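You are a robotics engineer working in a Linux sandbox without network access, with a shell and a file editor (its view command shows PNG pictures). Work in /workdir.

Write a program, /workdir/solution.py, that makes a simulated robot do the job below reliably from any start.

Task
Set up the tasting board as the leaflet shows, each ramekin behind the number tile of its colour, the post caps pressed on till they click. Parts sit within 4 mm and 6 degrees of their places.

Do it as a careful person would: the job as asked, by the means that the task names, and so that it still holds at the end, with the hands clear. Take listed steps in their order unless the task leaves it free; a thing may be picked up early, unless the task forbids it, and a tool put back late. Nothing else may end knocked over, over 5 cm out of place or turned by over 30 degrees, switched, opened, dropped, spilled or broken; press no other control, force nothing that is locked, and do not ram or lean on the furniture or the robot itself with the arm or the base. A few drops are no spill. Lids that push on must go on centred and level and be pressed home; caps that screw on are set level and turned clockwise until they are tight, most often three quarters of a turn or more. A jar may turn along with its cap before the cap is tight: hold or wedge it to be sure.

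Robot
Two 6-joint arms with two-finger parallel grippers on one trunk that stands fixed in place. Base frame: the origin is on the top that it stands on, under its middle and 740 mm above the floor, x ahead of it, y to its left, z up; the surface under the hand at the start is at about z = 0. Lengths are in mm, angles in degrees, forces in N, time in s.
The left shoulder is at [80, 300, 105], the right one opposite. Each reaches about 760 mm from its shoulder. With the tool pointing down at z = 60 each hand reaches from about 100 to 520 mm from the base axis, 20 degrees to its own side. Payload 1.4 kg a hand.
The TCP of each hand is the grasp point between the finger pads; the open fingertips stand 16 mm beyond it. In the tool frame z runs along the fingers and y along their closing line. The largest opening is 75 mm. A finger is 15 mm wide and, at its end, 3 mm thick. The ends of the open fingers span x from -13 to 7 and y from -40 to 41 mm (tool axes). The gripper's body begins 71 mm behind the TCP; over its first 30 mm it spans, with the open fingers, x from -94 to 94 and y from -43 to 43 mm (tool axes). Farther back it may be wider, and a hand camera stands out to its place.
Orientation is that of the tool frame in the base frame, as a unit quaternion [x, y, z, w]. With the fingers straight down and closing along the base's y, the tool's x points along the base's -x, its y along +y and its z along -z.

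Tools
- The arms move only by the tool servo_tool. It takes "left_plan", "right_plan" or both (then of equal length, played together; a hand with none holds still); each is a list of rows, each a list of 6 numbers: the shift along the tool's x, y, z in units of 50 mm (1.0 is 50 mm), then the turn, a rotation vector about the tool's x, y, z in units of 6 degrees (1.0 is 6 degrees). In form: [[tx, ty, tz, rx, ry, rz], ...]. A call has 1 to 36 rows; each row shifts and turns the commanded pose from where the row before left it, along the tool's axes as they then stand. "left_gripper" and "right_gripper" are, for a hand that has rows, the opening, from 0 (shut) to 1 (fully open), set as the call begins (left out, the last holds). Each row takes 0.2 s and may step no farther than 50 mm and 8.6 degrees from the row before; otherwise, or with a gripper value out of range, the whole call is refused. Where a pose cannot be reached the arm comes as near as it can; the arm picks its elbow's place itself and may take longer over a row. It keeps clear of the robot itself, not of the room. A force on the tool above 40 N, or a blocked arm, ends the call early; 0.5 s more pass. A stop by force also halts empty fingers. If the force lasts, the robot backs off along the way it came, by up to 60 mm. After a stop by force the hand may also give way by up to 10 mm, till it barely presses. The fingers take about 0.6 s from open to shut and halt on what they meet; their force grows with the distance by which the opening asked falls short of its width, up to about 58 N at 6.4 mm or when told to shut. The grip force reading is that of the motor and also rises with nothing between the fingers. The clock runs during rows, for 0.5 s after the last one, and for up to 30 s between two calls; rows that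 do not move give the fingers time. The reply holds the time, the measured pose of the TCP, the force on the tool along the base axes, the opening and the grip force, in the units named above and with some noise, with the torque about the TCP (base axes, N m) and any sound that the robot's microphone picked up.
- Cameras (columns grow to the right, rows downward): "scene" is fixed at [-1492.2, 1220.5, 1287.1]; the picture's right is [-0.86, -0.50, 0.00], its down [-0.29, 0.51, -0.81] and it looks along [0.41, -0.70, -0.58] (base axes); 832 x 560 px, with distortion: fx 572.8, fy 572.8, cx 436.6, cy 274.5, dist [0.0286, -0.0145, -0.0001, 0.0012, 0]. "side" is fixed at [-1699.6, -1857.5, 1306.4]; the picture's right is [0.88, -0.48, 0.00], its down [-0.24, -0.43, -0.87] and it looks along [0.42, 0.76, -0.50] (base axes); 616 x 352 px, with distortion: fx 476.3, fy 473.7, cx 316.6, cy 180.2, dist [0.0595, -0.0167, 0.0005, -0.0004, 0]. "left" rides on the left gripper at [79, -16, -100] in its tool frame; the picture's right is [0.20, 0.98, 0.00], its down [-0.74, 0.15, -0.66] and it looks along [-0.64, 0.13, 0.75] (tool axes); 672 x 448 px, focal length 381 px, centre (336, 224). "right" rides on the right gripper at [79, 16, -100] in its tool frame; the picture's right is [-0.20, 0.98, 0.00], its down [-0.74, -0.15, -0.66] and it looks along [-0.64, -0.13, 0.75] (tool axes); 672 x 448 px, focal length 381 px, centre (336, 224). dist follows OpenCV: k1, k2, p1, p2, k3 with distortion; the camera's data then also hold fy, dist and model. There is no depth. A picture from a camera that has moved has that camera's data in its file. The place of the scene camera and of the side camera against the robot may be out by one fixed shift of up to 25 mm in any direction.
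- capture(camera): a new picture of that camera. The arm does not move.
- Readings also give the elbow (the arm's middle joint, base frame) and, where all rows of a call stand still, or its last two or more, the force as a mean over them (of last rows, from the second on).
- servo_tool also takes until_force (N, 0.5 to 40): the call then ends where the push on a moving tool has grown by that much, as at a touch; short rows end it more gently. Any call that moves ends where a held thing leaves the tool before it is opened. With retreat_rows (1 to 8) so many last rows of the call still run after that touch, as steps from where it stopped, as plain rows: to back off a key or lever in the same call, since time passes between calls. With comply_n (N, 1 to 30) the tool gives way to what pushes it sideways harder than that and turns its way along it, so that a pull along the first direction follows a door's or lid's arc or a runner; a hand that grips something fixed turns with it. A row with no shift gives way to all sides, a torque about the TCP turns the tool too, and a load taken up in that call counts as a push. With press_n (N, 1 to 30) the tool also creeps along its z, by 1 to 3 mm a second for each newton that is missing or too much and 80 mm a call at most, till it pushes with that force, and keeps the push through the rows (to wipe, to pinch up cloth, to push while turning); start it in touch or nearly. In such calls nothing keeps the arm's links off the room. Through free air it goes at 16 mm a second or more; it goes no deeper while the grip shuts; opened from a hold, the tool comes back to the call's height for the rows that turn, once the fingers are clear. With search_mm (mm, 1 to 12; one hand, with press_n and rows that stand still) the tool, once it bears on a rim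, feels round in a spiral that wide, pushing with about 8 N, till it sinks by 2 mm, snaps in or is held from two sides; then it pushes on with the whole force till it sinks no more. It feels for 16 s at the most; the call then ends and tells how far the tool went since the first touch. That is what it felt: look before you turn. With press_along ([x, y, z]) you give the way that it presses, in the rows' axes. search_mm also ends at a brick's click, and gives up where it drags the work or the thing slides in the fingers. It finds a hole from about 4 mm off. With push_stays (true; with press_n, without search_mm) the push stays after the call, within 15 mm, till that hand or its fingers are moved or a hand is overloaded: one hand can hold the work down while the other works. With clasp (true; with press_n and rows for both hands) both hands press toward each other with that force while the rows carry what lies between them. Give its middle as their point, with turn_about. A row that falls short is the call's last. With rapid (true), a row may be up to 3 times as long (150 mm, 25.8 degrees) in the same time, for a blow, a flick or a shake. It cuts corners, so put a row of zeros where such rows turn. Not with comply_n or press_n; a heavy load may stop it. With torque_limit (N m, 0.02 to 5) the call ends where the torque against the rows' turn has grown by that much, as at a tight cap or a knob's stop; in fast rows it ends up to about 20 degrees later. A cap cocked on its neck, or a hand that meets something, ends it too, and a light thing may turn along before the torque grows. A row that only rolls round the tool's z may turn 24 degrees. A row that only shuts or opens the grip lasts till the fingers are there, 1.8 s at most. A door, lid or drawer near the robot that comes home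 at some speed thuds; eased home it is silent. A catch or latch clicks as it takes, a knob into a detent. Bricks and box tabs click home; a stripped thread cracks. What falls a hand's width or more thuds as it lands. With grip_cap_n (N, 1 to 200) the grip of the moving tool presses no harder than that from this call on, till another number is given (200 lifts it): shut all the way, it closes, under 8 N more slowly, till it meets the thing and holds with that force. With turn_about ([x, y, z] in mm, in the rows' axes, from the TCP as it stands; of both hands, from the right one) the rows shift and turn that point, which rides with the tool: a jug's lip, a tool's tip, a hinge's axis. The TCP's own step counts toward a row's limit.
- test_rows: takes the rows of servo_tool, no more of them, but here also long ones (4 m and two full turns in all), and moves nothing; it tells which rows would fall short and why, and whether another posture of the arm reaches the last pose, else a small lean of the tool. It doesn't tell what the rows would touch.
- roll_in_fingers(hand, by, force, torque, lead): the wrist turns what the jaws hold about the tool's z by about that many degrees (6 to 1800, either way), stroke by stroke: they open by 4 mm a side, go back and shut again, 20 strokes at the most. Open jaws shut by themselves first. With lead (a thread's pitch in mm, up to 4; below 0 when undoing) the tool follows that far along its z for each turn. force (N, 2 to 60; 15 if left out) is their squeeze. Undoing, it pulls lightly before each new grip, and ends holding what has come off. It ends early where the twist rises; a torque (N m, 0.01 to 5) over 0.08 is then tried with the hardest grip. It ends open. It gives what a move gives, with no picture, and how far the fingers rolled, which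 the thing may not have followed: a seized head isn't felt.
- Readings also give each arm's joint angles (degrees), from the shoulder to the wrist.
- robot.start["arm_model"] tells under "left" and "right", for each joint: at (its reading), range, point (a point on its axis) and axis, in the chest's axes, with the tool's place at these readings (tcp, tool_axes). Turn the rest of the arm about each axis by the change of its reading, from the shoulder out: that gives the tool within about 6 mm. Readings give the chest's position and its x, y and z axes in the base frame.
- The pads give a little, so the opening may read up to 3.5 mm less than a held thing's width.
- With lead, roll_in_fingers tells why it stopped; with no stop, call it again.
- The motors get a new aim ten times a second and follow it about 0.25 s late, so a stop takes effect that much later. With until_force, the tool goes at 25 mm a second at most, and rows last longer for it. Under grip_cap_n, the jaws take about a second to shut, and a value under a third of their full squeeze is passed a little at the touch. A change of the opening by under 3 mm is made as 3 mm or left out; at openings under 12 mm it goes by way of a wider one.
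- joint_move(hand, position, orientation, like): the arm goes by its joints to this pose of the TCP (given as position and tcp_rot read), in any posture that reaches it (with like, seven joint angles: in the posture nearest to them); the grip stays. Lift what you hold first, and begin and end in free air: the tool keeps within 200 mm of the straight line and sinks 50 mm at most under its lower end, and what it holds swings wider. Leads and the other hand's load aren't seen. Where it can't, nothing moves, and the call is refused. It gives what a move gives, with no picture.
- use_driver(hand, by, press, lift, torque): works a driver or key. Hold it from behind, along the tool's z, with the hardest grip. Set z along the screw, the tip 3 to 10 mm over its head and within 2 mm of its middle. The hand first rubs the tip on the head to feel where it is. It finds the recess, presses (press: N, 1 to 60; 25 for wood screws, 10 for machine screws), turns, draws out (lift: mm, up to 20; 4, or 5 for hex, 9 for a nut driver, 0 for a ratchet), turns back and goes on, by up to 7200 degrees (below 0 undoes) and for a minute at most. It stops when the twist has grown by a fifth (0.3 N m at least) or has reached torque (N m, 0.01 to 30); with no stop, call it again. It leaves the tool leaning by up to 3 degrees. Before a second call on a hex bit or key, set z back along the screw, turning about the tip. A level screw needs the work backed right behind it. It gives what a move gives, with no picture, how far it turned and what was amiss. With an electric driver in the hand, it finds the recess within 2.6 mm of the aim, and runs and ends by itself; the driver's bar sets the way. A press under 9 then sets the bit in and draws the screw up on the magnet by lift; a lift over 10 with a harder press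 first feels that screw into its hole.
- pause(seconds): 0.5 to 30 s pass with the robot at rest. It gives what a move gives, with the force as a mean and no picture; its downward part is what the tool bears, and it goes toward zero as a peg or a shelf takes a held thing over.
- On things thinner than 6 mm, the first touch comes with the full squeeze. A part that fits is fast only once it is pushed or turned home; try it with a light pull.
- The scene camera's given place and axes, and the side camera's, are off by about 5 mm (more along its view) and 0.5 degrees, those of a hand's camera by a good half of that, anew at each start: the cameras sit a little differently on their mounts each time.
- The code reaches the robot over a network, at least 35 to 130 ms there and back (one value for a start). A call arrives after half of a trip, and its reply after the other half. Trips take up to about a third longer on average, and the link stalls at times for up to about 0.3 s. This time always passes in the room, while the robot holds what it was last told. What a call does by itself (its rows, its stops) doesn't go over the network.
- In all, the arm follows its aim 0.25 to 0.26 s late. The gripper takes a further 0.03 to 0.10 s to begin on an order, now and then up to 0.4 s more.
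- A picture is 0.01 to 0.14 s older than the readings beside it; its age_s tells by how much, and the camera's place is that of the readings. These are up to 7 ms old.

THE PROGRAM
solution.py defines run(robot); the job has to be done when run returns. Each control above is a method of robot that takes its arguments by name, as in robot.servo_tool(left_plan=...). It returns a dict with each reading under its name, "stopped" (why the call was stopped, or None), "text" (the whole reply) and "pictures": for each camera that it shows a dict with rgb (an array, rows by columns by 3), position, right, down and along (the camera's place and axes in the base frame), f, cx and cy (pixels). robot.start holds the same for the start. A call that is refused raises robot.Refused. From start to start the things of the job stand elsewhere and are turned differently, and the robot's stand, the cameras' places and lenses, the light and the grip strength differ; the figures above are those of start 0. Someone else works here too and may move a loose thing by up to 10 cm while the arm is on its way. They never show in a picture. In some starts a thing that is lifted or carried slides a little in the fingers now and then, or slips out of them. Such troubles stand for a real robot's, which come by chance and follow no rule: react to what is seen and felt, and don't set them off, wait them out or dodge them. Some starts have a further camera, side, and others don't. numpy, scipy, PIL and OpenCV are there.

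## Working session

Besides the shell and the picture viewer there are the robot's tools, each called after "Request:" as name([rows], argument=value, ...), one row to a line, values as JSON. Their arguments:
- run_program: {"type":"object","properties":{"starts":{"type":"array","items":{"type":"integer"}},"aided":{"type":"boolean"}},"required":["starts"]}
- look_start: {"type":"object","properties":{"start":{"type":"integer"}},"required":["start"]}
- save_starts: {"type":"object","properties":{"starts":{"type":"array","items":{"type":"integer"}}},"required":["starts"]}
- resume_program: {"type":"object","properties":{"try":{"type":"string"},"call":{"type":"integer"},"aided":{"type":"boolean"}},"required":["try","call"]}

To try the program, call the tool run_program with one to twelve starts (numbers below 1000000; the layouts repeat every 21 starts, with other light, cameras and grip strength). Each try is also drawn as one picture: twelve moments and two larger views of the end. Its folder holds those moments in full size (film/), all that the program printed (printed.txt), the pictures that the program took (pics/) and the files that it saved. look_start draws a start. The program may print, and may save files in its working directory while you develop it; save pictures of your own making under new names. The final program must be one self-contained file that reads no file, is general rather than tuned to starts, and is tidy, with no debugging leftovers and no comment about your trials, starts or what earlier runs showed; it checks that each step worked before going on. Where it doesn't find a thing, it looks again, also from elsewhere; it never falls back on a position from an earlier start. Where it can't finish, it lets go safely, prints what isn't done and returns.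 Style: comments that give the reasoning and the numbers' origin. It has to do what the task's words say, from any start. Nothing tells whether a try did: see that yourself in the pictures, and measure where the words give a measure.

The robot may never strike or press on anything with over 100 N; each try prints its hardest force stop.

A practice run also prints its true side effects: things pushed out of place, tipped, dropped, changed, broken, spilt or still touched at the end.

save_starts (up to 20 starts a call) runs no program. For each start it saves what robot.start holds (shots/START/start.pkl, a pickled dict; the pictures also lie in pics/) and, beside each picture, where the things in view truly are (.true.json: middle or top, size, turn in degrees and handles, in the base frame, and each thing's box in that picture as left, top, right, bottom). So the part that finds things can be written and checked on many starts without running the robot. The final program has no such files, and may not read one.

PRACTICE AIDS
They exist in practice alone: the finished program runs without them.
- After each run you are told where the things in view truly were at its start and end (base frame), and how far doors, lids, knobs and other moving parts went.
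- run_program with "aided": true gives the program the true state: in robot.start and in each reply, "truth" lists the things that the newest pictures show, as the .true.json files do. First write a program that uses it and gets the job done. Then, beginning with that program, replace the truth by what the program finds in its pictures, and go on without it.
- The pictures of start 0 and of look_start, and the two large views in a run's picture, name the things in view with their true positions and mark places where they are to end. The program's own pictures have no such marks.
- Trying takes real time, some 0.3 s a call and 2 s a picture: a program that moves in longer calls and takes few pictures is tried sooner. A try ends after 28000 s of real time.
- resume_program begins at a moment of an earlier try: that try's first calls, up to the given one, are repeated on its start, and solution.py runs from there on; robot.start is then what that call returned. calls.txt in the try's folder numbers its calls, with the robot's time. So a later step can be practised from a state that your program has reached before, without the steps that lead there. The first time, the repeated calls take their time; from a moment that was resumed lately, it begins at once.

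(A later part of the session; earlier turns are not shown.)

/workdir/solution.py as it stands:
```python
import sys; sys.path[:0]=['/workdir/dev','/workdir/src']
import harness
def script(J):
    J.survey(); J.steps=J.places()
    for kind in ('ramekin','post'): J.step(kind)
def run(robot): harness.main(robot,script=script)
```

```bash
cd /workdir; grep -v truth runs/010_start7/log.txt | cut -c1-230 | awk '$1>=30' | grep -v locate | sed -n '12,52p'; echo ...; grep -v truth runs/010_start7/log.txt | cut -c1-260 | awk '$1>=140'
```

```text
 30 ==== PLAN ramekin t=52 real=80 wait=44 pics=12
 30 take left ramekin0 grip(w52 p12)
 30   travel left 150 67.7
 31     l follow n3 dq[-19.83  28.49   3.64 -26.36  -2.74  -5.94] err[ 0.31  0.13  0.39 -0.06  0.4   0.15] F [-2  0 -3] 
 32     l grip (67.7,) -> 67.3 F [ 0  1 -1] 
 33   LOOK l ramekin0:104/137 ramekin2:82/117 board:78/97 cap:51/64 leaflet:56/59 ramekin1:13/13  
 34   l follow n1 dq[-0.44 -0.24 -0.77  0.34 -0.29 -0.19] err[-0.21  0.05 -0.25 -0.34 -0.34 -0.33] F [1 0 0] 
 35   l follow n2 dq[ 0.21  2.4   3.92 -5.77  0.46  0.27] err[-0.09  0.11 -0.17  0.13  0.1   0.2 ] F [2 1 0] 
 36   LOOK l ramekin0:113/140 ramekin2:76/105 board:73/91 cap:66/79 leaflet:56/59 ramekin1:39/39  
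 37   l follow n1 dq[ 0.23  0.35  0.82 -1.19 -0.25 -0.15] err[-0.07  0.15 -0.37  0.15  0.12 -0.01] F [0 0 0] 
 38   l follow n1 dq[ 0.06 -0.31  0.38 -0.15 -0.11  0.  ] err[ 0.16  0.26 -0.01 -0.02 -0.06  0.02] F [ 3 -1 -1] 
 39   l follow n1 dq[-0.24 -0.26  0.01  0.02  0.11 -0.02] err[ 0.09 -0.37  0.6  -0.15  0.09  0.07] F [-1  1  0] 
 40   l grip (0, 60) -> 52.1 F [-1  1  1] 
 41   l follow n1 dq[ 0.02 -0.84 -1.92  2.82  0.    0.02] err[ 0.26  0.25  0.19 -0.25 -0.03  0.03] F [ 0 -1 -6] 
 42   l ease  F [ 0  0 -1] 
 42 put left ramekin0 grip(w52 p12) at[-114.   -6.   16.]
 42   travel left 0
 43     l follow n5 dq[-21.81  -1.57  -4.51   5.76  -0.46  -4.2 ] err[ 0.02  0.06  0.04 -0.19 -0.21 -0.08] F [-1  1 -2] E[0.88 0.55 18.29 | 0.16 -0.05 -0.00]
 44   LOOK l board:190/199 leaflet:42/56 ramekin1:29/33 spoonS:20/20 ramekin0:86/117 E[-0.66 1.06 19.00 | 0.36 0.54 -0.00] sig[0.18 0.12 0.17]
 45   l follow n1 dq[-0.02 -0.01  1.78 -2.37  0.3   0.09] err[-0.13  0.1  -0.17  0.05 -0.32  0.04] F [ 0  0 -1] E[0.71 -0.02 12.37 | 0.24 -0.15 -0.00]
 46   LOOK l board:183/193 leaflet:43/54 ramekin1:27/31 spoonS:16/20 ramekin0:88/116 E[0.60 0.48 12.00 | 0.12 -0.07 -0.00] sig[0.13 0.1  0.14]
 46   enter left ramekin0 at[-114.   -6.   16.] 8
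 47     l follow n1 dq[ 0.11 -0.01 -0.05 -0.07  0.4   0.18] err[ 0.09 -0.06 -0.47 -0.19  0.17 -0.02] F [ 1 -1  0] E[4.00 -1.82 14.15 | -0.50 -0.66 0.00]
 48     l follow n1 dq[ 0.    0.    0.    0.7  -0.11  0.02] err[-0.05  0.09 -0.12 -0.12 -0.02  0.05] F [-1  1 -1] E[2.46 -1.06 14.26 | -0.24 -0.30 0.00]
 49     l follow n1 dq[ 0.    0.    0.    0.24 -0.01 -0.  ] err[ 0.06 -0.07  0.09 -0.24  0.01 -0.08] F [0 1 0] E[2.26 -0.74 14.22 | -0.25 -0.28 -0.00]
 50     l follow n1 dq[ 0.    0.    0.    0.18  0.09 -0.01] err[-0.14 -0.01 -0.01  0.21 -0.08 -0.02] F [1 0 0] E[0.31 -0.79 14.19 | -0.12 0.07 0.00]
 51     l follow n1 dq[ 0.    0.    0.   -0.3  -0.19  0.02] err[ 0.05  0.05 -0.07  0.22  0.16  0.04] F [ 1 -1  0] E[0.94 -0.64 14.28 | -0.12 -0.02 -0.00]
 52     l follow n1 dq[0.   2.72 0.   0.   0.   0.  ] err[ 0.09 -0.4   0.39 -0.37  0.13 -0.06] F [-3  2  1] E[-2.29 0.82 0.85 | 0.58 2.14 -0.00]
 52   enter -> True
 53   l follow n1 dq[-0.16 -1.63  2.51 -3.19 -0.33 -0.22] err[-0.07 -0.1  -0.5   1.04 -0.06 -0.08] F [ 6 -4  4] E[-1.72 0.32 1.11 | 0.19 0.38 0.00]
 54   LOOK l board:161/184 leaflet:44/47 ramekin1:36/44 spoonS:16/17 ramekin0:63/82 E[-2.81 0.39 0.71 | 0.38 1.51 -0.00] sig[0.26 0.16 0.2 ]
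 54   let_go left ramekin0 grip(w52 p11)
 55     l ease  F [1 0 2] E[-2.81 0.39 0.71 | 0.38 1.51 -0.00]
 56     l grip (67.7,) -> 68.0 F [ 0  0 -1] E[-2.81 0.39 0.71 | 0.38 1.51 -0.00]
 57     l follow n3 dq[ 0.05 -2.41 -5.14  7.57  0.01  0.05] err[ 0.13 -0.12  0.83 -0.53  0.11 -0.  ] F [ 0  0 -2] E[-2.81 0.39 0.71 | 0.38 1.51 -0.00]
 58   LOOK l board:206/219 ramekin0:88/100 leaflet:49/60 ramekin1:39/42 E[-3.13 0.40 1.41 | 0.06 1.52 0.00] sig[0.28 0.19 0.24]
 58 ==== PLAN ramekin t=129 real=156 wait=115 pics=18
 58 take left ramekin2 grip(w52 p11)
 58   travel left 150 67.7
 59     l follow n7 dq[40.09  8.18 -6.13 -1.75  0.53  7.6 ] err[0.09 0.09 0.   0.3  0.25 0.21] F [0 1 0] 
 60   LOOK l ramekin2:105/135 leaflet:48/48  
...
140   l ease  F [ 2 -5  0] E[-3.17 0.44 10.89 | -0.06 0.88 0.00]
141   l follow n1 dq[-0.16 -0.38  0.52 -1.14 -0.01 -0.  ] err[ 0.05 -0.31  0.12 -0.44 -0.   -0.05] F [ 2 -1 -1] E[1.98 0.12 14.28 | 0.02 -0.64 0.00]
142   l follow n1 dq[-0.01  0.36 -0.2   0.59 -0.    0.06] err[ 0.   -0.34  0.26 -0.26 -0.01  0.04] F [-4  5 -4] E[0.76 0.11 13.66 | 0.04 -0.36 0.00]
143   LOOK l board:106/106 post:81/85 ramekin2:60/74 spoonS:60/66 leaflet:49/60 postS:36/43 spoon:6/14! ramekin3:86/112 spoon:8/9! E[0.29 0.02 13.03 | -0.05 -0.18 0.00] sig[0.11 0.18 0.13]
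143   watch left ramekin3 at[114.  -6.  16.] 8
144     TEXT None ["right hand out of reach, approached as far as the arm can: row 15 (row 15: the arm would meet the robot's body; short by 4.0 mm and 0.0 degrees)"]
144     r follow n5 dq[ 58.17 -20.45  45.86 -29.39  36.52  47.93] err[-0.02  0.18 -1.06  2.05 -0.18 -0.06] F [ 2 -3  4] E[0.29 0.02 13.03 | -0.05 -0.18 0.00]
145     LOOK r board:124/138 tile1:74/96 spoonS:83/93 post:66/84(s11) postS:58/69 tileS:62/68 ramekin2:40/68 spoon:59/61 spoon:59/60 spoon:46/59 post:27/32 spoon:31/34 leaflet:8/28! ramekin1:2/10! ramekin3:39/58 E[0.42 0.00 12.93 | -0.05 -0.27 0.00] sig[0.11 0
145   enter left ramekin3 at[114.  -6.  16.] 8
146     l follow n1 dq[ 0.03  1.7  -0.31  0.27  0.12  0.11] err[ 0.21 -0.24 -0.16  0.29  0.35  0.29] F [-7 10 -2] E[-1.98 0.09 2.73 | -0.34 1.14 0.00]
146   enter -> True
147   l follow n1 dq[-0.31 -1.22  3.25 -3.32 -0.56 -0.44] err[-0.12 -0.48 -0.7   1.09 -0.27  0.03] F [  9 -11   3] E[-1.10 -0.41 5.38 | 0.27 -0.09 0.00]
148   LOOK l board:90/97 ramekin2:70/85 post:64/73 spoonS:56/62 leaflet:51/60 postS:47/56 ramekin3:71/82 E[-1.86 -0.04 4.34 | -0.00 0.57 0.00] sig[0.16 0.25 0.17]
148   let_go left ramekin3 grip(w52 p18)
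149     l ease  F [ 3 -4 -1] E[-1.86 -0.04 4.34 | -0.00 0.57 0.00]
150     l grip (67.7,) -> 67.8 F [-2  5 -3] E[-1.86 -0.04 4.34 | -0.00 0.57 0.00]
151     l follow n3 dq[ 0.29 -1.1  -5.93  7.03  0.05  0.16] err[-0.   -0.96  1.78 -1.07  0.31  0.05] F [-2  4 -2] E[-1.86 -0.04 4.34 | -0.00 0.57 0.00]
152   LOOK l board:114/118 ramekin3:90/102(s12) post:88/100 spoonS:67/70 ramekin2:54/66 leaflet:67/68 postS:49/59 spoon:17/32 spoon:18/28 post:27/32 E[-2.05 -1.02 1.57 | -0.07 1.26 0.00] sig[0.21 0.29 0.23]
152 ==== PLAN ramekin t=311 real=405 wait=344 pics=42
152 ==== PLAN post t=311 real=405 wait=344 pics=42
152 take right post grip(w20 p11)
152   travel right 150 35
152     make_room left
153       l follow n5 dq[ 60.02 -57.75  48.67  11.86  -3.13  -2.94] err[-0.18  0.36 -0.59  0.79  0.06 -0.06] F [ 1 -1  0] 
154     r follow n5 dq[-58.18  54.23 -62.    16.51 -34.95 -44.42] err[-0.68 -0.79  1.68 -2.97 -1.15  0.09] F [ 2  0 -1] 
155     r grip (35,) -> 34.9 F [ 3 -1  1] 
156   LOOK r leaflet:108/119(s10) post:62/80(s13) spoon:44/78 spoonS:60/64 spoon:48/50 postS:30/34  
157   r follow n1 dq[ 0.58  0.46 -1.36  3.15  1.17  0.3 ] err[ 0.31 -0.31  0.32  0.66 -0.24  0.4 ] F [-2  0 -2] 
158   r follow n1 dq[-0.32  0.32 -0.33 -0.83  0.27 -0.36] err[ 0.16  0.15 -0.23  0.12 -0.15  0.07] F [ 2  0 -1] 
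159   r follow n4 dq[ -0.25   2.58  10.19 -12.82   0.13  -0.15] err[ 0.14 -0.39  0.89  0.25  0.03 -0.08] F [-1 -1 -1] 
160   LOOK r leaflet:93/117 post:88/110 post:72/77 spoonS:58/59 spoon:50/56 postS:30/37 board:23/26  
161   r follow n1 dq[-0.31  0.82 -0.32 -0.99 -0.37  0.24] err[ 0.08  0.24 -0.31  0.43  0.04  0.02] F [2 0 0] 
162   r grip (0, 60) -> 19.2 F [ 0  0 -1] 
163   r follow n2 dq[ 0.01 -0.91 -4.74  5.86  0.    0.01] err[ 0.11 -0.53  0.25  0.3   0.12  0.1 ] F [ 0 -1 -4] 
164   r ease  F [ 0  0 -1] 
164 put right post grip(w20 p11) at[156.  52.  10.]
164   travel right 0
165     r follow n3 dq[19.54 -1.06  0.71  0.6   2.74 17.12] err[ 0.09  0.14 -0.27  0.69 -0.18 -0.1 ] F [0 0 0] E[-2.77 0.95 26.72 | 0.16 0.62 0.28]
166   LOOK r leaflet:64/81 board:78/78 postS:65/78 spoonS:72/72 ramekin3:55/57 spoon:33/45 spoon:32/42 post:22/26 post:111/116 E[-3.09 0.59 26.14 | 0.21 1.64 0.42] sig[0.23 0.14 0.29]
167   r follow n1 dq[ 0.23 -0.94  3.07 -3.72  1.03  0.52] err[ 0.16 -0.43  0.03 -0.29  0.08 -0.21] F [ 0 -1  0] E[1.62 1.42 20.39 | 0.18 -0.69 0.35]
168   r follow n1 dq[-0.19  0.3  -0.02  0.47 -0.21  0.2 ] err[ 0.16 -0.23 -0.05  0.07  0.03  0.28] F [ 1  0 -1] E[-0.05 1.40 20.02 | 0.21 -0.27 -0.12]
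169   r follow n1 dq[-0.16  0.23  0.05 -0.21  0.13 -0.3 ] err[ 0.04 -0.07 -0.1  -0.19  0.07  0.03] F [-1  0 -1] E[1.61 0.65 19.11 | 0.10 -0.39 -0.01]
170   LOOK r leaflet:62/82 board:81/81 postS:64/77 spoonS:68/71 ramekin3:53/55 spoon:43/46 spoon:29/41 post:15/16 post:114/116 E[2.19 0.21 19.71 | 0.22 -0.54 0.21] sig[0.2  0.09 0.22]
170   watch right post at[156.  52.  10.] 14
171     l follow n3 dq[-47.41  27.62   6.12 -60.37  27.73  52.61] err[-0.08 -0.16 -0.69  0.51 -0.08 -0.13] F [-2  1  0] E[2.19 0.21 19.71 | 0.22 -0.54 0.21]
172     LOOK l board:102/104 leaflet:63/87 ramekin2:48/85 post:63/75 postS:58/64 ramekin3:55/66 spoon:47/57 spoonS:46/55 spoon:45/49 tile1:45/49 spoon:35/35 tileS:29/31 post:37/50(s19) E[1.74 0.19 20.40 | 0.17 -0.83 0.18] sig[0.13 0.11 0.13]
172   enter right post at[156.  52.  10.] 14
173     r follow n1 dq[-0.02 -0.13  0.12  0.07 -0.26  0.2 ] err[0.01 0.04 0.15 0.04 0.05 0.05] F [0 0 0] E[0.20 0.25 19.36 | 0.20 -0.50 -0.03]
174     r follow n1 dq[ 0.    0.    0.   -0.32  0.02 -0.01] err[ 0.02  0.1  -0.1   0.17 -0.09 -0.08] F [1 0 0] E[0.87 0.72 19.03 | 0.22 -0.52 0.10]
175     r follow n1 dq[ 0.    0.    0.   -0.06  0.24  0.07] err[-0.03 -0.04  0.05 -0.01 -0.09  0.  ] F [ 0  0 -1] E[0.99 0.36 19.10 | 0.19 -0.58 -0.01]
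176     r follow n1 dq[ 0.    0.    0.   -0.04 -0.11 -0.02] err[0.   0.   0.   0.04 0.11 0.02] F [1 0 0] E[0.99 0.38 19.10 | 0.19 -0.58 -0.01]
177     r follow n1 dq[ 0.    0.    0.   -0.04 -0.11 -0.01] err[-0.09  0.09 -0.11  0.16  0.05 -0.06] F [-1  0 -1] E[1.41 -0.03 18.92 | 0.18 -0.51 -0.01]
178     r follow n1 dq[0.   2.25 0.   0.   0.   0.  ] err[-0.06 -0.11 -0.02 -0.27 -0.01  0.02] F [-4 -1  1] E[-0.22 -1.11 6.64 | -0.55 1.29 -0.11]
178   enter -> True
179   r follow n1 dq[ 0.13 -0.88  3.23 -3.62 -0.01  0.05] err[ 0.2   0.01 -0.48  0.36 -0.02 -0.01] F [8 2 1] E[0.56 1.63 0.49 | 0.05 -0.11 0.23]
180   LOOK r leaflet:64/89 postS:62/77 spoonS:67/70 board:63/66 ramekin3:54/59 spoon:34/35 spoon:25/28 post:72/77 post:9/9! E[0.26 -0.03 0.37 | 0.19 0.42 0.13] sig[0.48 0.14 0.22]
180   let_go right post grip(w20 p11)
181     r ease  F [0 2 0] E[0.26 -0.03 0.37 | 0.19 0.42 0.13]
182     r grip (35,) -> 35.1 F [ 2  2 -1] E[0.26 -0.03 0.37 | 0.19 0.42 0.13]
183     r follow n5 dq[  0.36  -2.68 -11.09  14.     0.07   0.36] err[-0.25  0.04 -0.25  0.13 -0.   -0.36] F [-1  0 -1] E[0.26 -0.03 0.37 | 0.19 0.42 0.13]
184   LOOK r leaflet:83/96 post:75/79 postS:59/74 spoonS:73/73 post:51/66(s12) spoon:43/56 spoon:42/57 board:56/56 E[0.05 -0.23 0.65 | -0.32 0.12 -0.53] sig[0.61 0.26 0.5 ]
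184 ==== PLAN post t=375 real=485 wait=419 pics=49
184 take right post grip(w20 p36)
184   travel right 150 35
185     r follow n5 dq[-15.7  -40.45  41.81 -25.47   1.01 -15.32] err[ 0.06 -0.09 -0.44  0.28 -0.06  0.53] F [2 0 1] 
186   LOOK r spoonS:104/110(s12) leaflet:108/121 post:84/94 post:78/89 spoon:44/73 spoon:41/53 postS:28/32 board:24/29 spoon:17/18  
187   r follow n5 dq[ -0.85   7.47  10.03 -17.53  -0.75  -1.13] err[-0.13 -0.84  0.28  0.2  -0.24 -0.03] F [-3 -1 -1] 
188   LOOK r leaflet:131/136 spoonS:114/117 post:105/124(s14) postS:77/97 post:64/90 spoon:45/69 board:32/49 spoon:29/34  
189   r follow n1 dq[ 0.09  1.47  0.38 -1.18  0.32  0.25] err[-0.02 -0.33 -0.08  0.14  0.12 -0.31] F [ 0  0 -1] 
190   r follow n1 dq[ 0.    0.32  0.09 -0.14 -0.21  0.31] err[-0.03  0.03 -0.06 -0.11 -0.12 -0.11] F [0 0 0] 
191   r grip (0, 60) -> 19.2 F [0 0 0] 
192   r follow n2 dq[-0.   -1.62 -4.99  6.88 -0.   -0.  ] err[ 0.11 -0.43  0.23  0.62 -0.03  0.03] F [ 0  0 -6] 
193   r ease  F [ 0  0 -2] 
193 put right post grip(w20 p36) at[-156.   52.   10.]
193   travel right 0
193     make_room left
194       l follow n3 dq[ 47.79 -27.98  -4.79  59.05 -27.62 -52.44] err[-0.31  0.12  0.37 -0.04  0.1   0.06] F [ 0  1 -1] E[-44.65 -426.58 22.43 | -0.29 0.53 -1.85]
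195     r follow n3 dq[ 43.69  66.52 -83.04  21.7  -27.59 -40.44] err[ 0.31  0.99  0.38 -0.25  0.21  0.51] F [ 0  1 -1] E[0.64 4.24 14.95 | 0.85 0.96 -0.08]
196   LOOK r ramekin0:46/64 cap:63/63(s17) board:61/61 leaflet:25/39 post:118/126 E[1.07 3.62 14.80 | 0.86 2.11 0.27] sig[0.13 0.34 0.2 ]
197   r follow n1 dq[-0.73 -2.83  5.14 -4.58 -0.94  0.01] err[ 0.04  0.24 -0.17 -0.49  0.17  0.11] F [1 1 0] E[2.09 -1.89 17.43 | -0.34 -0.21 -0.12]
198   r follow n1 dq[-0.05 -0.26  0.19  0.62 -0.19 -0.1 ] err[ 0.02  0.18  0.03  0.07 -0.15 -0.03] F [3 2 0] E[-0.13 0.98 16.16 | 0.25 0.13 0.11]
199   LOOK r ramekin0:48/64 cap:62/62 board:57/59 leaflet:21/40(s12) post:116/124 E[-1.80 -0.47 16.78 | 0.16 0.28 -0.60] sig[0.12 0.34 0.18]
199   watch right post at[-156.   52.   10.] 14
200     l follow n5 dq[-37.19 -30.62  56.31 -56.86  14.62  31.08] err[-0.41  0.16 -0.48  0.12 -0.63 -0.72] F [ 1 -2 -1] E[-1.80 -0.47 16.78 | 0.16 0.28 -0.60]
201     LOOK l board:137/176 tileS:93/98(s16) tile2:64/64 tile0:64/70 leaflet:47/58 ramekin0:38/47 tile3:55/57 tile1:38/40 ramekin1:18/35 rail:27/34 ramekin2:29/31 ramekin3:29/31 post:46/84 E[-1.74 1.16 16.59 | 0.18 0.08 -0.30] sig[0.28 0.25 0.13]
201   enter right post at[-156.   52.   10.] 14
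202     r follow n1 dq[-0.06 -0.09  0.2  -0.78 -0.23 -0.24] err[ 0.01 -0.05  0.2  -0.48 -0.07  0.24] F [-3 -3 -2] E[1.68 -0.67 17.55 | -0.25 -0.68 -0.14]
203     r follow n1 dq[ 0.    0.    0.    0.48  0.18 -0.23] err[-0.04 -0.02  0.07  0.11 -0.13 -0.31] F [-1 -1 -1] E[-0.33 -0.25 16.65 | -0.30 -0.31 0.23]
204     r follow n1 dq[ 0.    0.    0.   -0.33 -0.07  0.31] err[-0.03 -0.13  0.25 -0.13  0.08  0.16] F [0 1 0] E[-0.17 -0.20 16.82 | -0.13 -0.44 -0.18]
205     r follow n1 dq[ 0.    0.    0.   -0.08 -0.15 -0.15] err[-0.1   0.05 -0.12  0.09 -0.14  0.15] F [2 2 2] E[0.22 -0.46 17.14 | 0.01 -0.63 -0.14]
206     r follow n1 dq[ 0.    0.    0.    0.01 -0.1  -0.13] err[-0.    0.05 -0.08  0.06  0.09  0.03] F [1 1 0] E[0.36 -0.70 16.95 | -0.04 -0.62 -0.06]
207     r follow n1 dq[0.   1.11 0.   0.   0.   0.  ] err[ 0.04  0.56 -0.03 -0.14 -0.24  0.01] F [-4 -3  0] E[-0.59 1.54 1.25 | 1.19 0.48 0.06]
207   enter -> True
208   r follow n1 dq[ 0.14 -1.03  2.87 -2.86  0.73 -0.08] err[ 0.24  0.07 -0.65  0.69 -0.12 -0.09] F [12 10  2] E[1.53 2.30 0.69 | 0.10 0.02 0.38]
209   LOOK r ramekin0:52/71 cap:64/64 board:46/56 leaflet:29/39 post:71/85 E[1.06 -0.42 0.79 | 0.02 -0.62 0.15] sig[0.18 0.67 0.24]
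209   let_go right post grip(w20 p36)
210     r ease  F [2 1 0] E[1.06 -0.42 0.79 | 0.02 -0.62 0.15]
211     r grip (35,) -> 35.1 F [ 1  0 -1] E[1.06 -0.42 0.79 | 0.02 -0.62 0.15]
212     r follow n5 dq[-1.85 -3.57 -8.79 13.38 -0.96 -1.78] err[-0.04 -0.32 -0.03 -0.45  0.04 -0.25] F [-3 -3 -2] E[1.06 -0.42 0.79 | 0.02 -0.62 0.15]
213   LOOK r post:86/87 cap:55/55 leaflet:9/30! board:21/21 E[1.16 -0.49 0.36 | -0.07 -1.02 -0.38] sig[0.28 0.79 0.4 ]
213 ==== PLAN post t=437 real=573 wait=502 pics=56
213 END t=437 real=573 wait=502 pics=56
```

View /workdir/runs/010_start7/film.png

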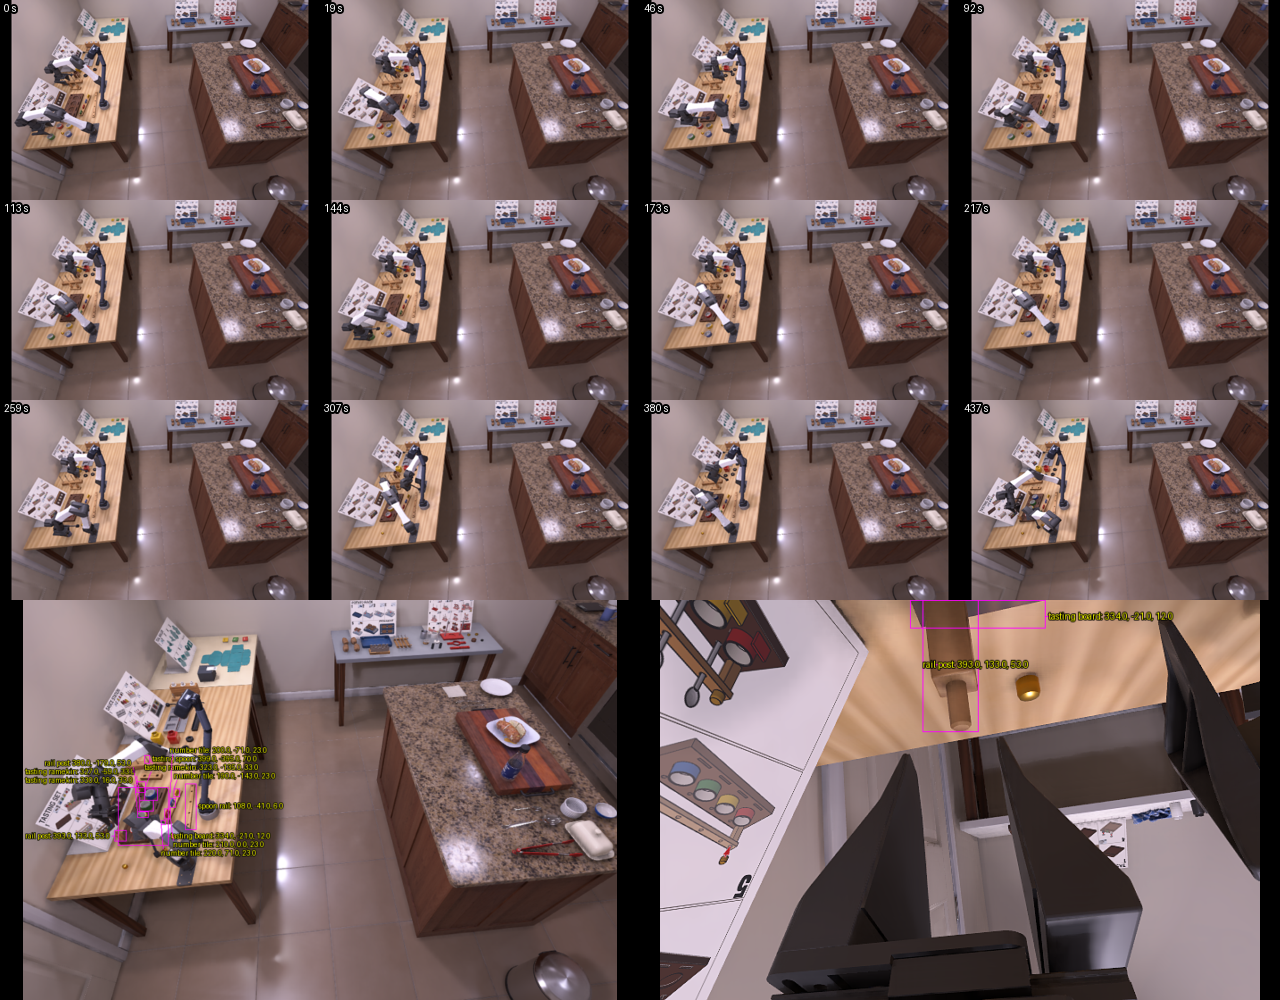

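```bash
cd /workdir; wc -l src/*.py dev/harness.py solution.py; cat src/a_geom.py src/b_arm.py
```

```text
  170 src/a_geom.py
   93 src/b_arm.py
  256 src/c_shapes.py
  194 src/d_sight.py
  293 src/e_world.py
  141 src/f_plan.py
  269 src/g_scout.py
  297 src/h_job.py
  109 dev/harness.py
    6 solution.py
 1828 total
import cv2
import numpy as np
from scipy.spatial.transform import Rotation

DEG = np.pi / 180
HANDS = ("left", "right")


# ---------------------------------------------------------------- poses and the arm's geometry

def turn(axis, angle):
    """Rotation matrices about the coordinate axis 0, 1 or 2, for one angle or an array of them."""
    angle = np.asarray(angle, float)
    i, j = (axis + 1) % 3, (axis + 2) % 3
    R = np.zeros(angle.shape + (3, 3))
    R[..., axis, axis] = 1
    R[..., i, i] = R[..., j, j] = np.cos(angle)
    R[..., j, i] = np.sin(angle)
    R[..., i, j] = -R[..., j, i]
    return R


def pose(p=(0, 0, 0), R=np.eye(3)):
    p = np.asarray(p, float)
    T = np.zeros(np.broadcast_shapes(p.shape[:-1], R.shape[:-2]) + (4, 4))
    T[..., :3, :3], T[..., :3, 3], T[..., 3, 3] = R, p, 1
    return T


def flat(x, y, z=0.0, yaw=0.0):
    return pose([x, y, z], turn(2, yaw))


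def inv(T):
    R = np.swapaxes(T[..., :3, :3], -1, -2)
    return pose(-(R @ T[..., :3, 3:])[..., 0], R)


def apply(T, points):
    return np.asarray(points, float) @ T[:3, :3].T + T[:3, 3]


def shifted(T, by):
    T = np.array(T)
    T[..., :3, 3] += by
    return T


def rotvec(R):
    return Rotation.from_matrix(R).as_rotvec()


def twist(x):
    """The small motion (shift, rotation vector) as a pose."""
    return pose(x[:3], Rotation.from_rotvec(x[3:]).as_matrix())


def offset(A, B):
    """The small motion that takes the pose A to B, in A's axes."""
    step = inv(A) @ B
    return np.concatenate([step[..., :3, 3], rotvec(step[..., :3, :3])], -1)


def adjoint(T):
    """Carries a small motion from the frame T to the frame that T is given in."""
    A = np.zeros((6, 6))
    A[:3, :3] = A[3:, 3:] = T[:3, :3]
    A[:3, 3:] = np.cross(T[:3, 3], T[:3, :3].T).T
    return A


def unit(v):
    v = np.asarray(v, float)
    return v / np.maximum(np.linalg.norm(v, axis=-1, keepdims=True), 1e-9)


def heading(T):
    return np.arctan2(T[1, 0], T[0, 0])


def pointing(yaw, pitch, roll=0.0):
    """Tool axes: fingers down, then tipped forward by pitch and swung to the bearing yaw."""
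    return turn(2, yaw) @ turn(1, np.pi - np.asarray(pitch)) @ turn(2, roll)


class Chain:
    """One arm: a vertical axis, three parallel pitch axes, then wrist yaw and roll, which meet."""

    USED = [0, 1, 3, 4, 5, 6]  # the third of the seven readings is a dummy

    def __init__(self, start, hand):
        model = start["arm_model"][hand]
        chest = np.array(start["chest position"])
        at = np.radians(model["at"])[self.USED]
        point = np.array(model["point"])[self.USED] + chest
        if model["axis"][0][2] < 0:  # this arm counts swing, wrist yaw and roll the other way round
            at = at * [-1, 1, 1, 1, -1, -1] + [0, 0, 0, 0, np.pi, 0]
        self.limits = np.radians(model["range"])[self.USED].clip(-120 * DEG, None)
        self.base = point[0] * [1, 1, 0]
        point = (point - self.base) @ turn(2, at[0])
        self.shoulder = point[1] * [1, 0, 1]
        upper, fore = point[2] - point[1], point[3] - point[2]
        link = turn(1, at[1:4].sum())[:, 2]
        self.lengths = np.array([np.linalg.norm(upper), np.linalg.norm(fore), (point[4] - point[3]) @ link])
        self.bend = np.arctan2(fore[0], fore[2]) - at[1] - at[2]
        self.limits[2, 0] = 12 * DEG - self.bend  # short of a straight elbow, which could flip
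        self.tip = np.zeros(3)
        wrist = self.fk(at)
        self.tip = apply(inv(wrist), np.array(model["tcp"]) + chest)

    def joints(self, q):
        """Shoulder, elbow, wrist pitch axis and wrist centre."""
        angle = np.cumsum(q[..., 1:4], -1) + [0, self.bend, 0]
        links = np.stack([np.sin(angle), 0 * angle, np.cos(angle)], -1) * self.lengths[:, None]
        links = np.concatenate([0 * links[..., :1, :], links], -2)
        return self.base + (self.shoulder + np.cumsum(links, -2)) @ turn(2, -q[..., 0])

    def links(self, q):
        """The frames of upper arm, forearm and wrist link, each with z along the link."""
        angle = np.cumsum(q[..., 1:4], -1) + [0, self.bend, 0]
        return np.moveaxis(pose(self.joints(q)[..., :3, :], turn(2, q[..., :1]) @ turn(1, angle)), -3, 0)

    def fk(self, q):
        R = (turn(2, q[..., 0]) @ turn(1, q[..., 1:4].sum(-1))
             @ turn(0, q[..., 4] - np.pi / 2) @ turn(2, q[..., 5]))
        return pose(self.joints(q)[..., 3, :] + R @ self.tip, R)

    def ik(self, T):
        """Joint angles with the elbow up; NaN beyond the arm's length."""
        R = T[..., :3, :3]
        w = T[..., :3, 3] - R @ self.tip - self.base
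        swing = np.arctan2(w[..., 1], w[..., 0])
        M = turn(2, -swing) @ R
        pitch = np.arctan2(M[..., 0, 2], M[..., 2, 2]) % (2 * np.pi)
        a, b, c = self.lengths
        r = np.hypot(w[..., 0], w[..., 1]) - c * np.sin(pitch) - self.shoulder[0]
        z = w[..., 2] - c * np.cos(pitch) - self.shoulder[2]
        cos = (r * r + z * z - a * a - b * b) / (2 * a * b)
        elbow = np.arccos(np.where(np.abs(cos) < 1, cos, np.nan))
        lean = np.arctan2(r, z) - np.arctan2(b * np.sin(elbow), a + b * np.cos(elbow))
        return np.stack([swing, lean, elbow - self.bend, pitch - lean - elbow + self.bend,
                         np.pi / 2 - np.arcsin(np.clip(M[..., 1, 2], -1, 1)),
                         np.arctan2(M[..., 1, 0], M[..., 1, 1])], -1)

    def screws(self, q):
        """The motion about the base's origin that one radian of each joint gives (6 x 6)."""
        swing = turn(2, q[0])
        link = swing @ turn(1, q[1:4].sum())
        axes = np.array([[0, 0, 1], swing[:, 1], swing[:, 1], swing[:, 1], link[:, 0],
                         link @ turn(0, q[4] - np.pi / 2)[:, 2]])
        points = np.vstack([self.base, self.joints(q)[[0, 1, 2, 3, 3]]])
        return np.vstack([np.cross(points, axes).T, axes.T])

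    def jacobian(self, q, point):
        """How a point that rides with the hand moves with each joint (3 x 6)."""
        S = self.screws(q)
        return S[:3] + np.cross(S[3:].T, point).T

    def room(self, q):
        """Degrees left to the nearest joint limit; negative where the pose is out of reach."""
        gap = np.minimum(q - self.limits[:, 0], self.limits[:, 1] - q).min(-1) / DEG
        return np.nan_to_num(gap, nan=-90)

    def weight(self, q):
        """Rough gravity torque on each joint in N m, from point masses of 1.3 to 0.4 kg."""
        j = self.joints(q)
        centres = [(j[0] + j[1]) / 2, (j[1] + j[2]) / 2, (j[2] + j[3]) / 2, j[3],
                   apply(self.fk(q), [-44, 0, -100])]
        return -sum(self.jacobian(q, c)[2] * (np.arange(6) <= i + 1) * kg * 9.81e-3
                    for i, (c, kg) in enumerate(zip(centres, (1.3, 1.0, 0.45, 0.4, 0.7))))
from a_geom import *


# ---------------------------------------------------------------- driving a soft arm

class Arm:
    """Drives one arm in joint space through servo_tool's rows and makes up for joint friction.

    A joint only follows once its command leads it by a certain angle. That lead is learnt for
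    either direction after every free move and added to the next commands. At rest the command
    goes back to the middle between the two leads, so that the joint neither creeps nor pushes."""

    STIFFNESS = np.array([80, 80, 80, 10, 10, 10.0])  # N m per radian, from force against sag

    def __init__(self, robot, hand):
        self.robot, self.hand = robot, hand
        self.chain = Chain(robot.start, hand)
        self.read(robot.start)
        self.aim, self.learnt = self.q.copy(), np.zeros((2, 6))
        self.settled = np.inf  # how many moves have shown where the command lies since it was lost
        self.stopped, self.text = None, ""

    def read(self, reply):
        R = Rotation.from_quat(reply[self.hand + "_tcp_rot"]).as_matrix()
        self.q = self.chain.ik(pose(reply[self.hand + "_position"], R))
        self.width = reply[self.hand + "_gripper_width"]

    def lead(self, q, way):
        """How far the command must lead each joint to move it down (-1) or up (+1), or to hold
        it (0). The shoulder's friction grows with its load."""
        friction = np.array([0.44, 0.34 + 0.15 * abs(self.chain.weight(q)[1]), 1.05, 1.3, 1.0, 0.95]) * DEG
        return way * friction + (self.learnt[0] * (1 - way) + self.learnt[1] * (1 + way)) / 2

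    def send(self, aims, **more):
        """Plays commanded joint angles, one row each."""
        aims = np.clip(aims, self.chain.limits[:, 0] + DEG, self.chain.limits[:, 1] - DEG)
        self.stopped, self.text = None, ""
        for batch in np.array_split(aims, 1 + (len(aims) - 1) // 36):
            T = self.chain.fk(np.vstack([self.aim, batch]))
            rows = offset(T[:-1], T[1:]) / np.repeat([50, 6 * DEG], 3)
            reply = self.robot.servo_tool(**{self.hand + "_plan": rows.tolist()}, **more)
            self.read(reply)
            self.aim, self.text = batch[-1], self.text + reply["text"]
            if reply["stopped"] or "out of reach" in reply["text"]:  # both put the command on the tool
                self.aim, self.settled, self.stopped = self.q.copy(), 0, reply["stopped"] or "out of reach"
                break

    def rows(self, aims, mm):
        """Splits the way through the commanded joint angles into rows of at most mm and 7 degrees."""
        out, last = [], self.aim
        for aim in aims:
            step = offset(self.chain.fk(last), self.chain.fk(aim))
            size = max(np.linalg.norm(step[:3]) / mm, np.linalg.norm(step[3:]) / (7 * DEG),
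                       np.abs(aim - last).max() / (min(7, mm / 4) * DEG))
            out += list(np.linspace(last, aim, int(size) + 2)[1:])
            last = aim
        return np.array(out)

    def follow(self, path, mm=32, free=True):
        """Moves the joint readings through path. A move that may end in touch with something
        is not free: it teaches nothing about friction, and its push stays."""
        aims, at, ways, since = [], self.q.copy(), np.zeros(6), self.q.copy()
        for q in path:
            way = np.where(np.abs(q - at) > 0.01 * DEG, np.sign(q - at), ways)
            since = np.where(way != ways, at, since)
            if not aims:  # take up most of the slack first, so that all joints set off together
                aims.append(self.aim + 0.8 * (at + self.lead(at, way) - self.aim))
            aims.append(q + self.lead(q, way))
            at, ways = q, way
        self.send(self.rows(aims + [aims[-1]] * 2 + [at + self.lead(at, 0)] * free, mm))
        if free and not self.stopped:
            far = np.abs(at - since) > 2 * DEG
            surprise = (at - self.q) * np.abs(ways)
            if self.settled < 3 and far.sum() > 2:
                self.settled += 1
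                self.aim = self.aim - surprise * far / self.settled
            else:  # friction changes from place to place, so a long move tells less than a short one
                self.learnt[(ways > 0).astype(int), np.arange(6)] += surprise * np.where(far, 0.4, 1)

    def ease(self):
        """Takes all push out of the joints."""
        self.send(self.rows([self.q + self.lead(self.q, 0)], 10))

    def push(self, point, newtons):
        """Leans on what lies under that point of the hand, with a force straight down."""
        give = self.chain.jacobian(self.q, point)[2] * -newtons / 1000 / self.STIFFNESS
        aim = self.q + give + self.lead(self.q, np.sign(give) * [0, 1, 1, 0, 0, 0])
        self.send(self.rows([aim] * 3, 4))

    def grip(self, mm, force=200):
        """Sets the opening, and waits the second that the fingers may take."""
        self.send(np.tile(self.aim, (5, 1)), grip_cap_n=force,
                  **{self.hand + "_gripper": float(np.clip(mm / 75, 0, 1))})
```

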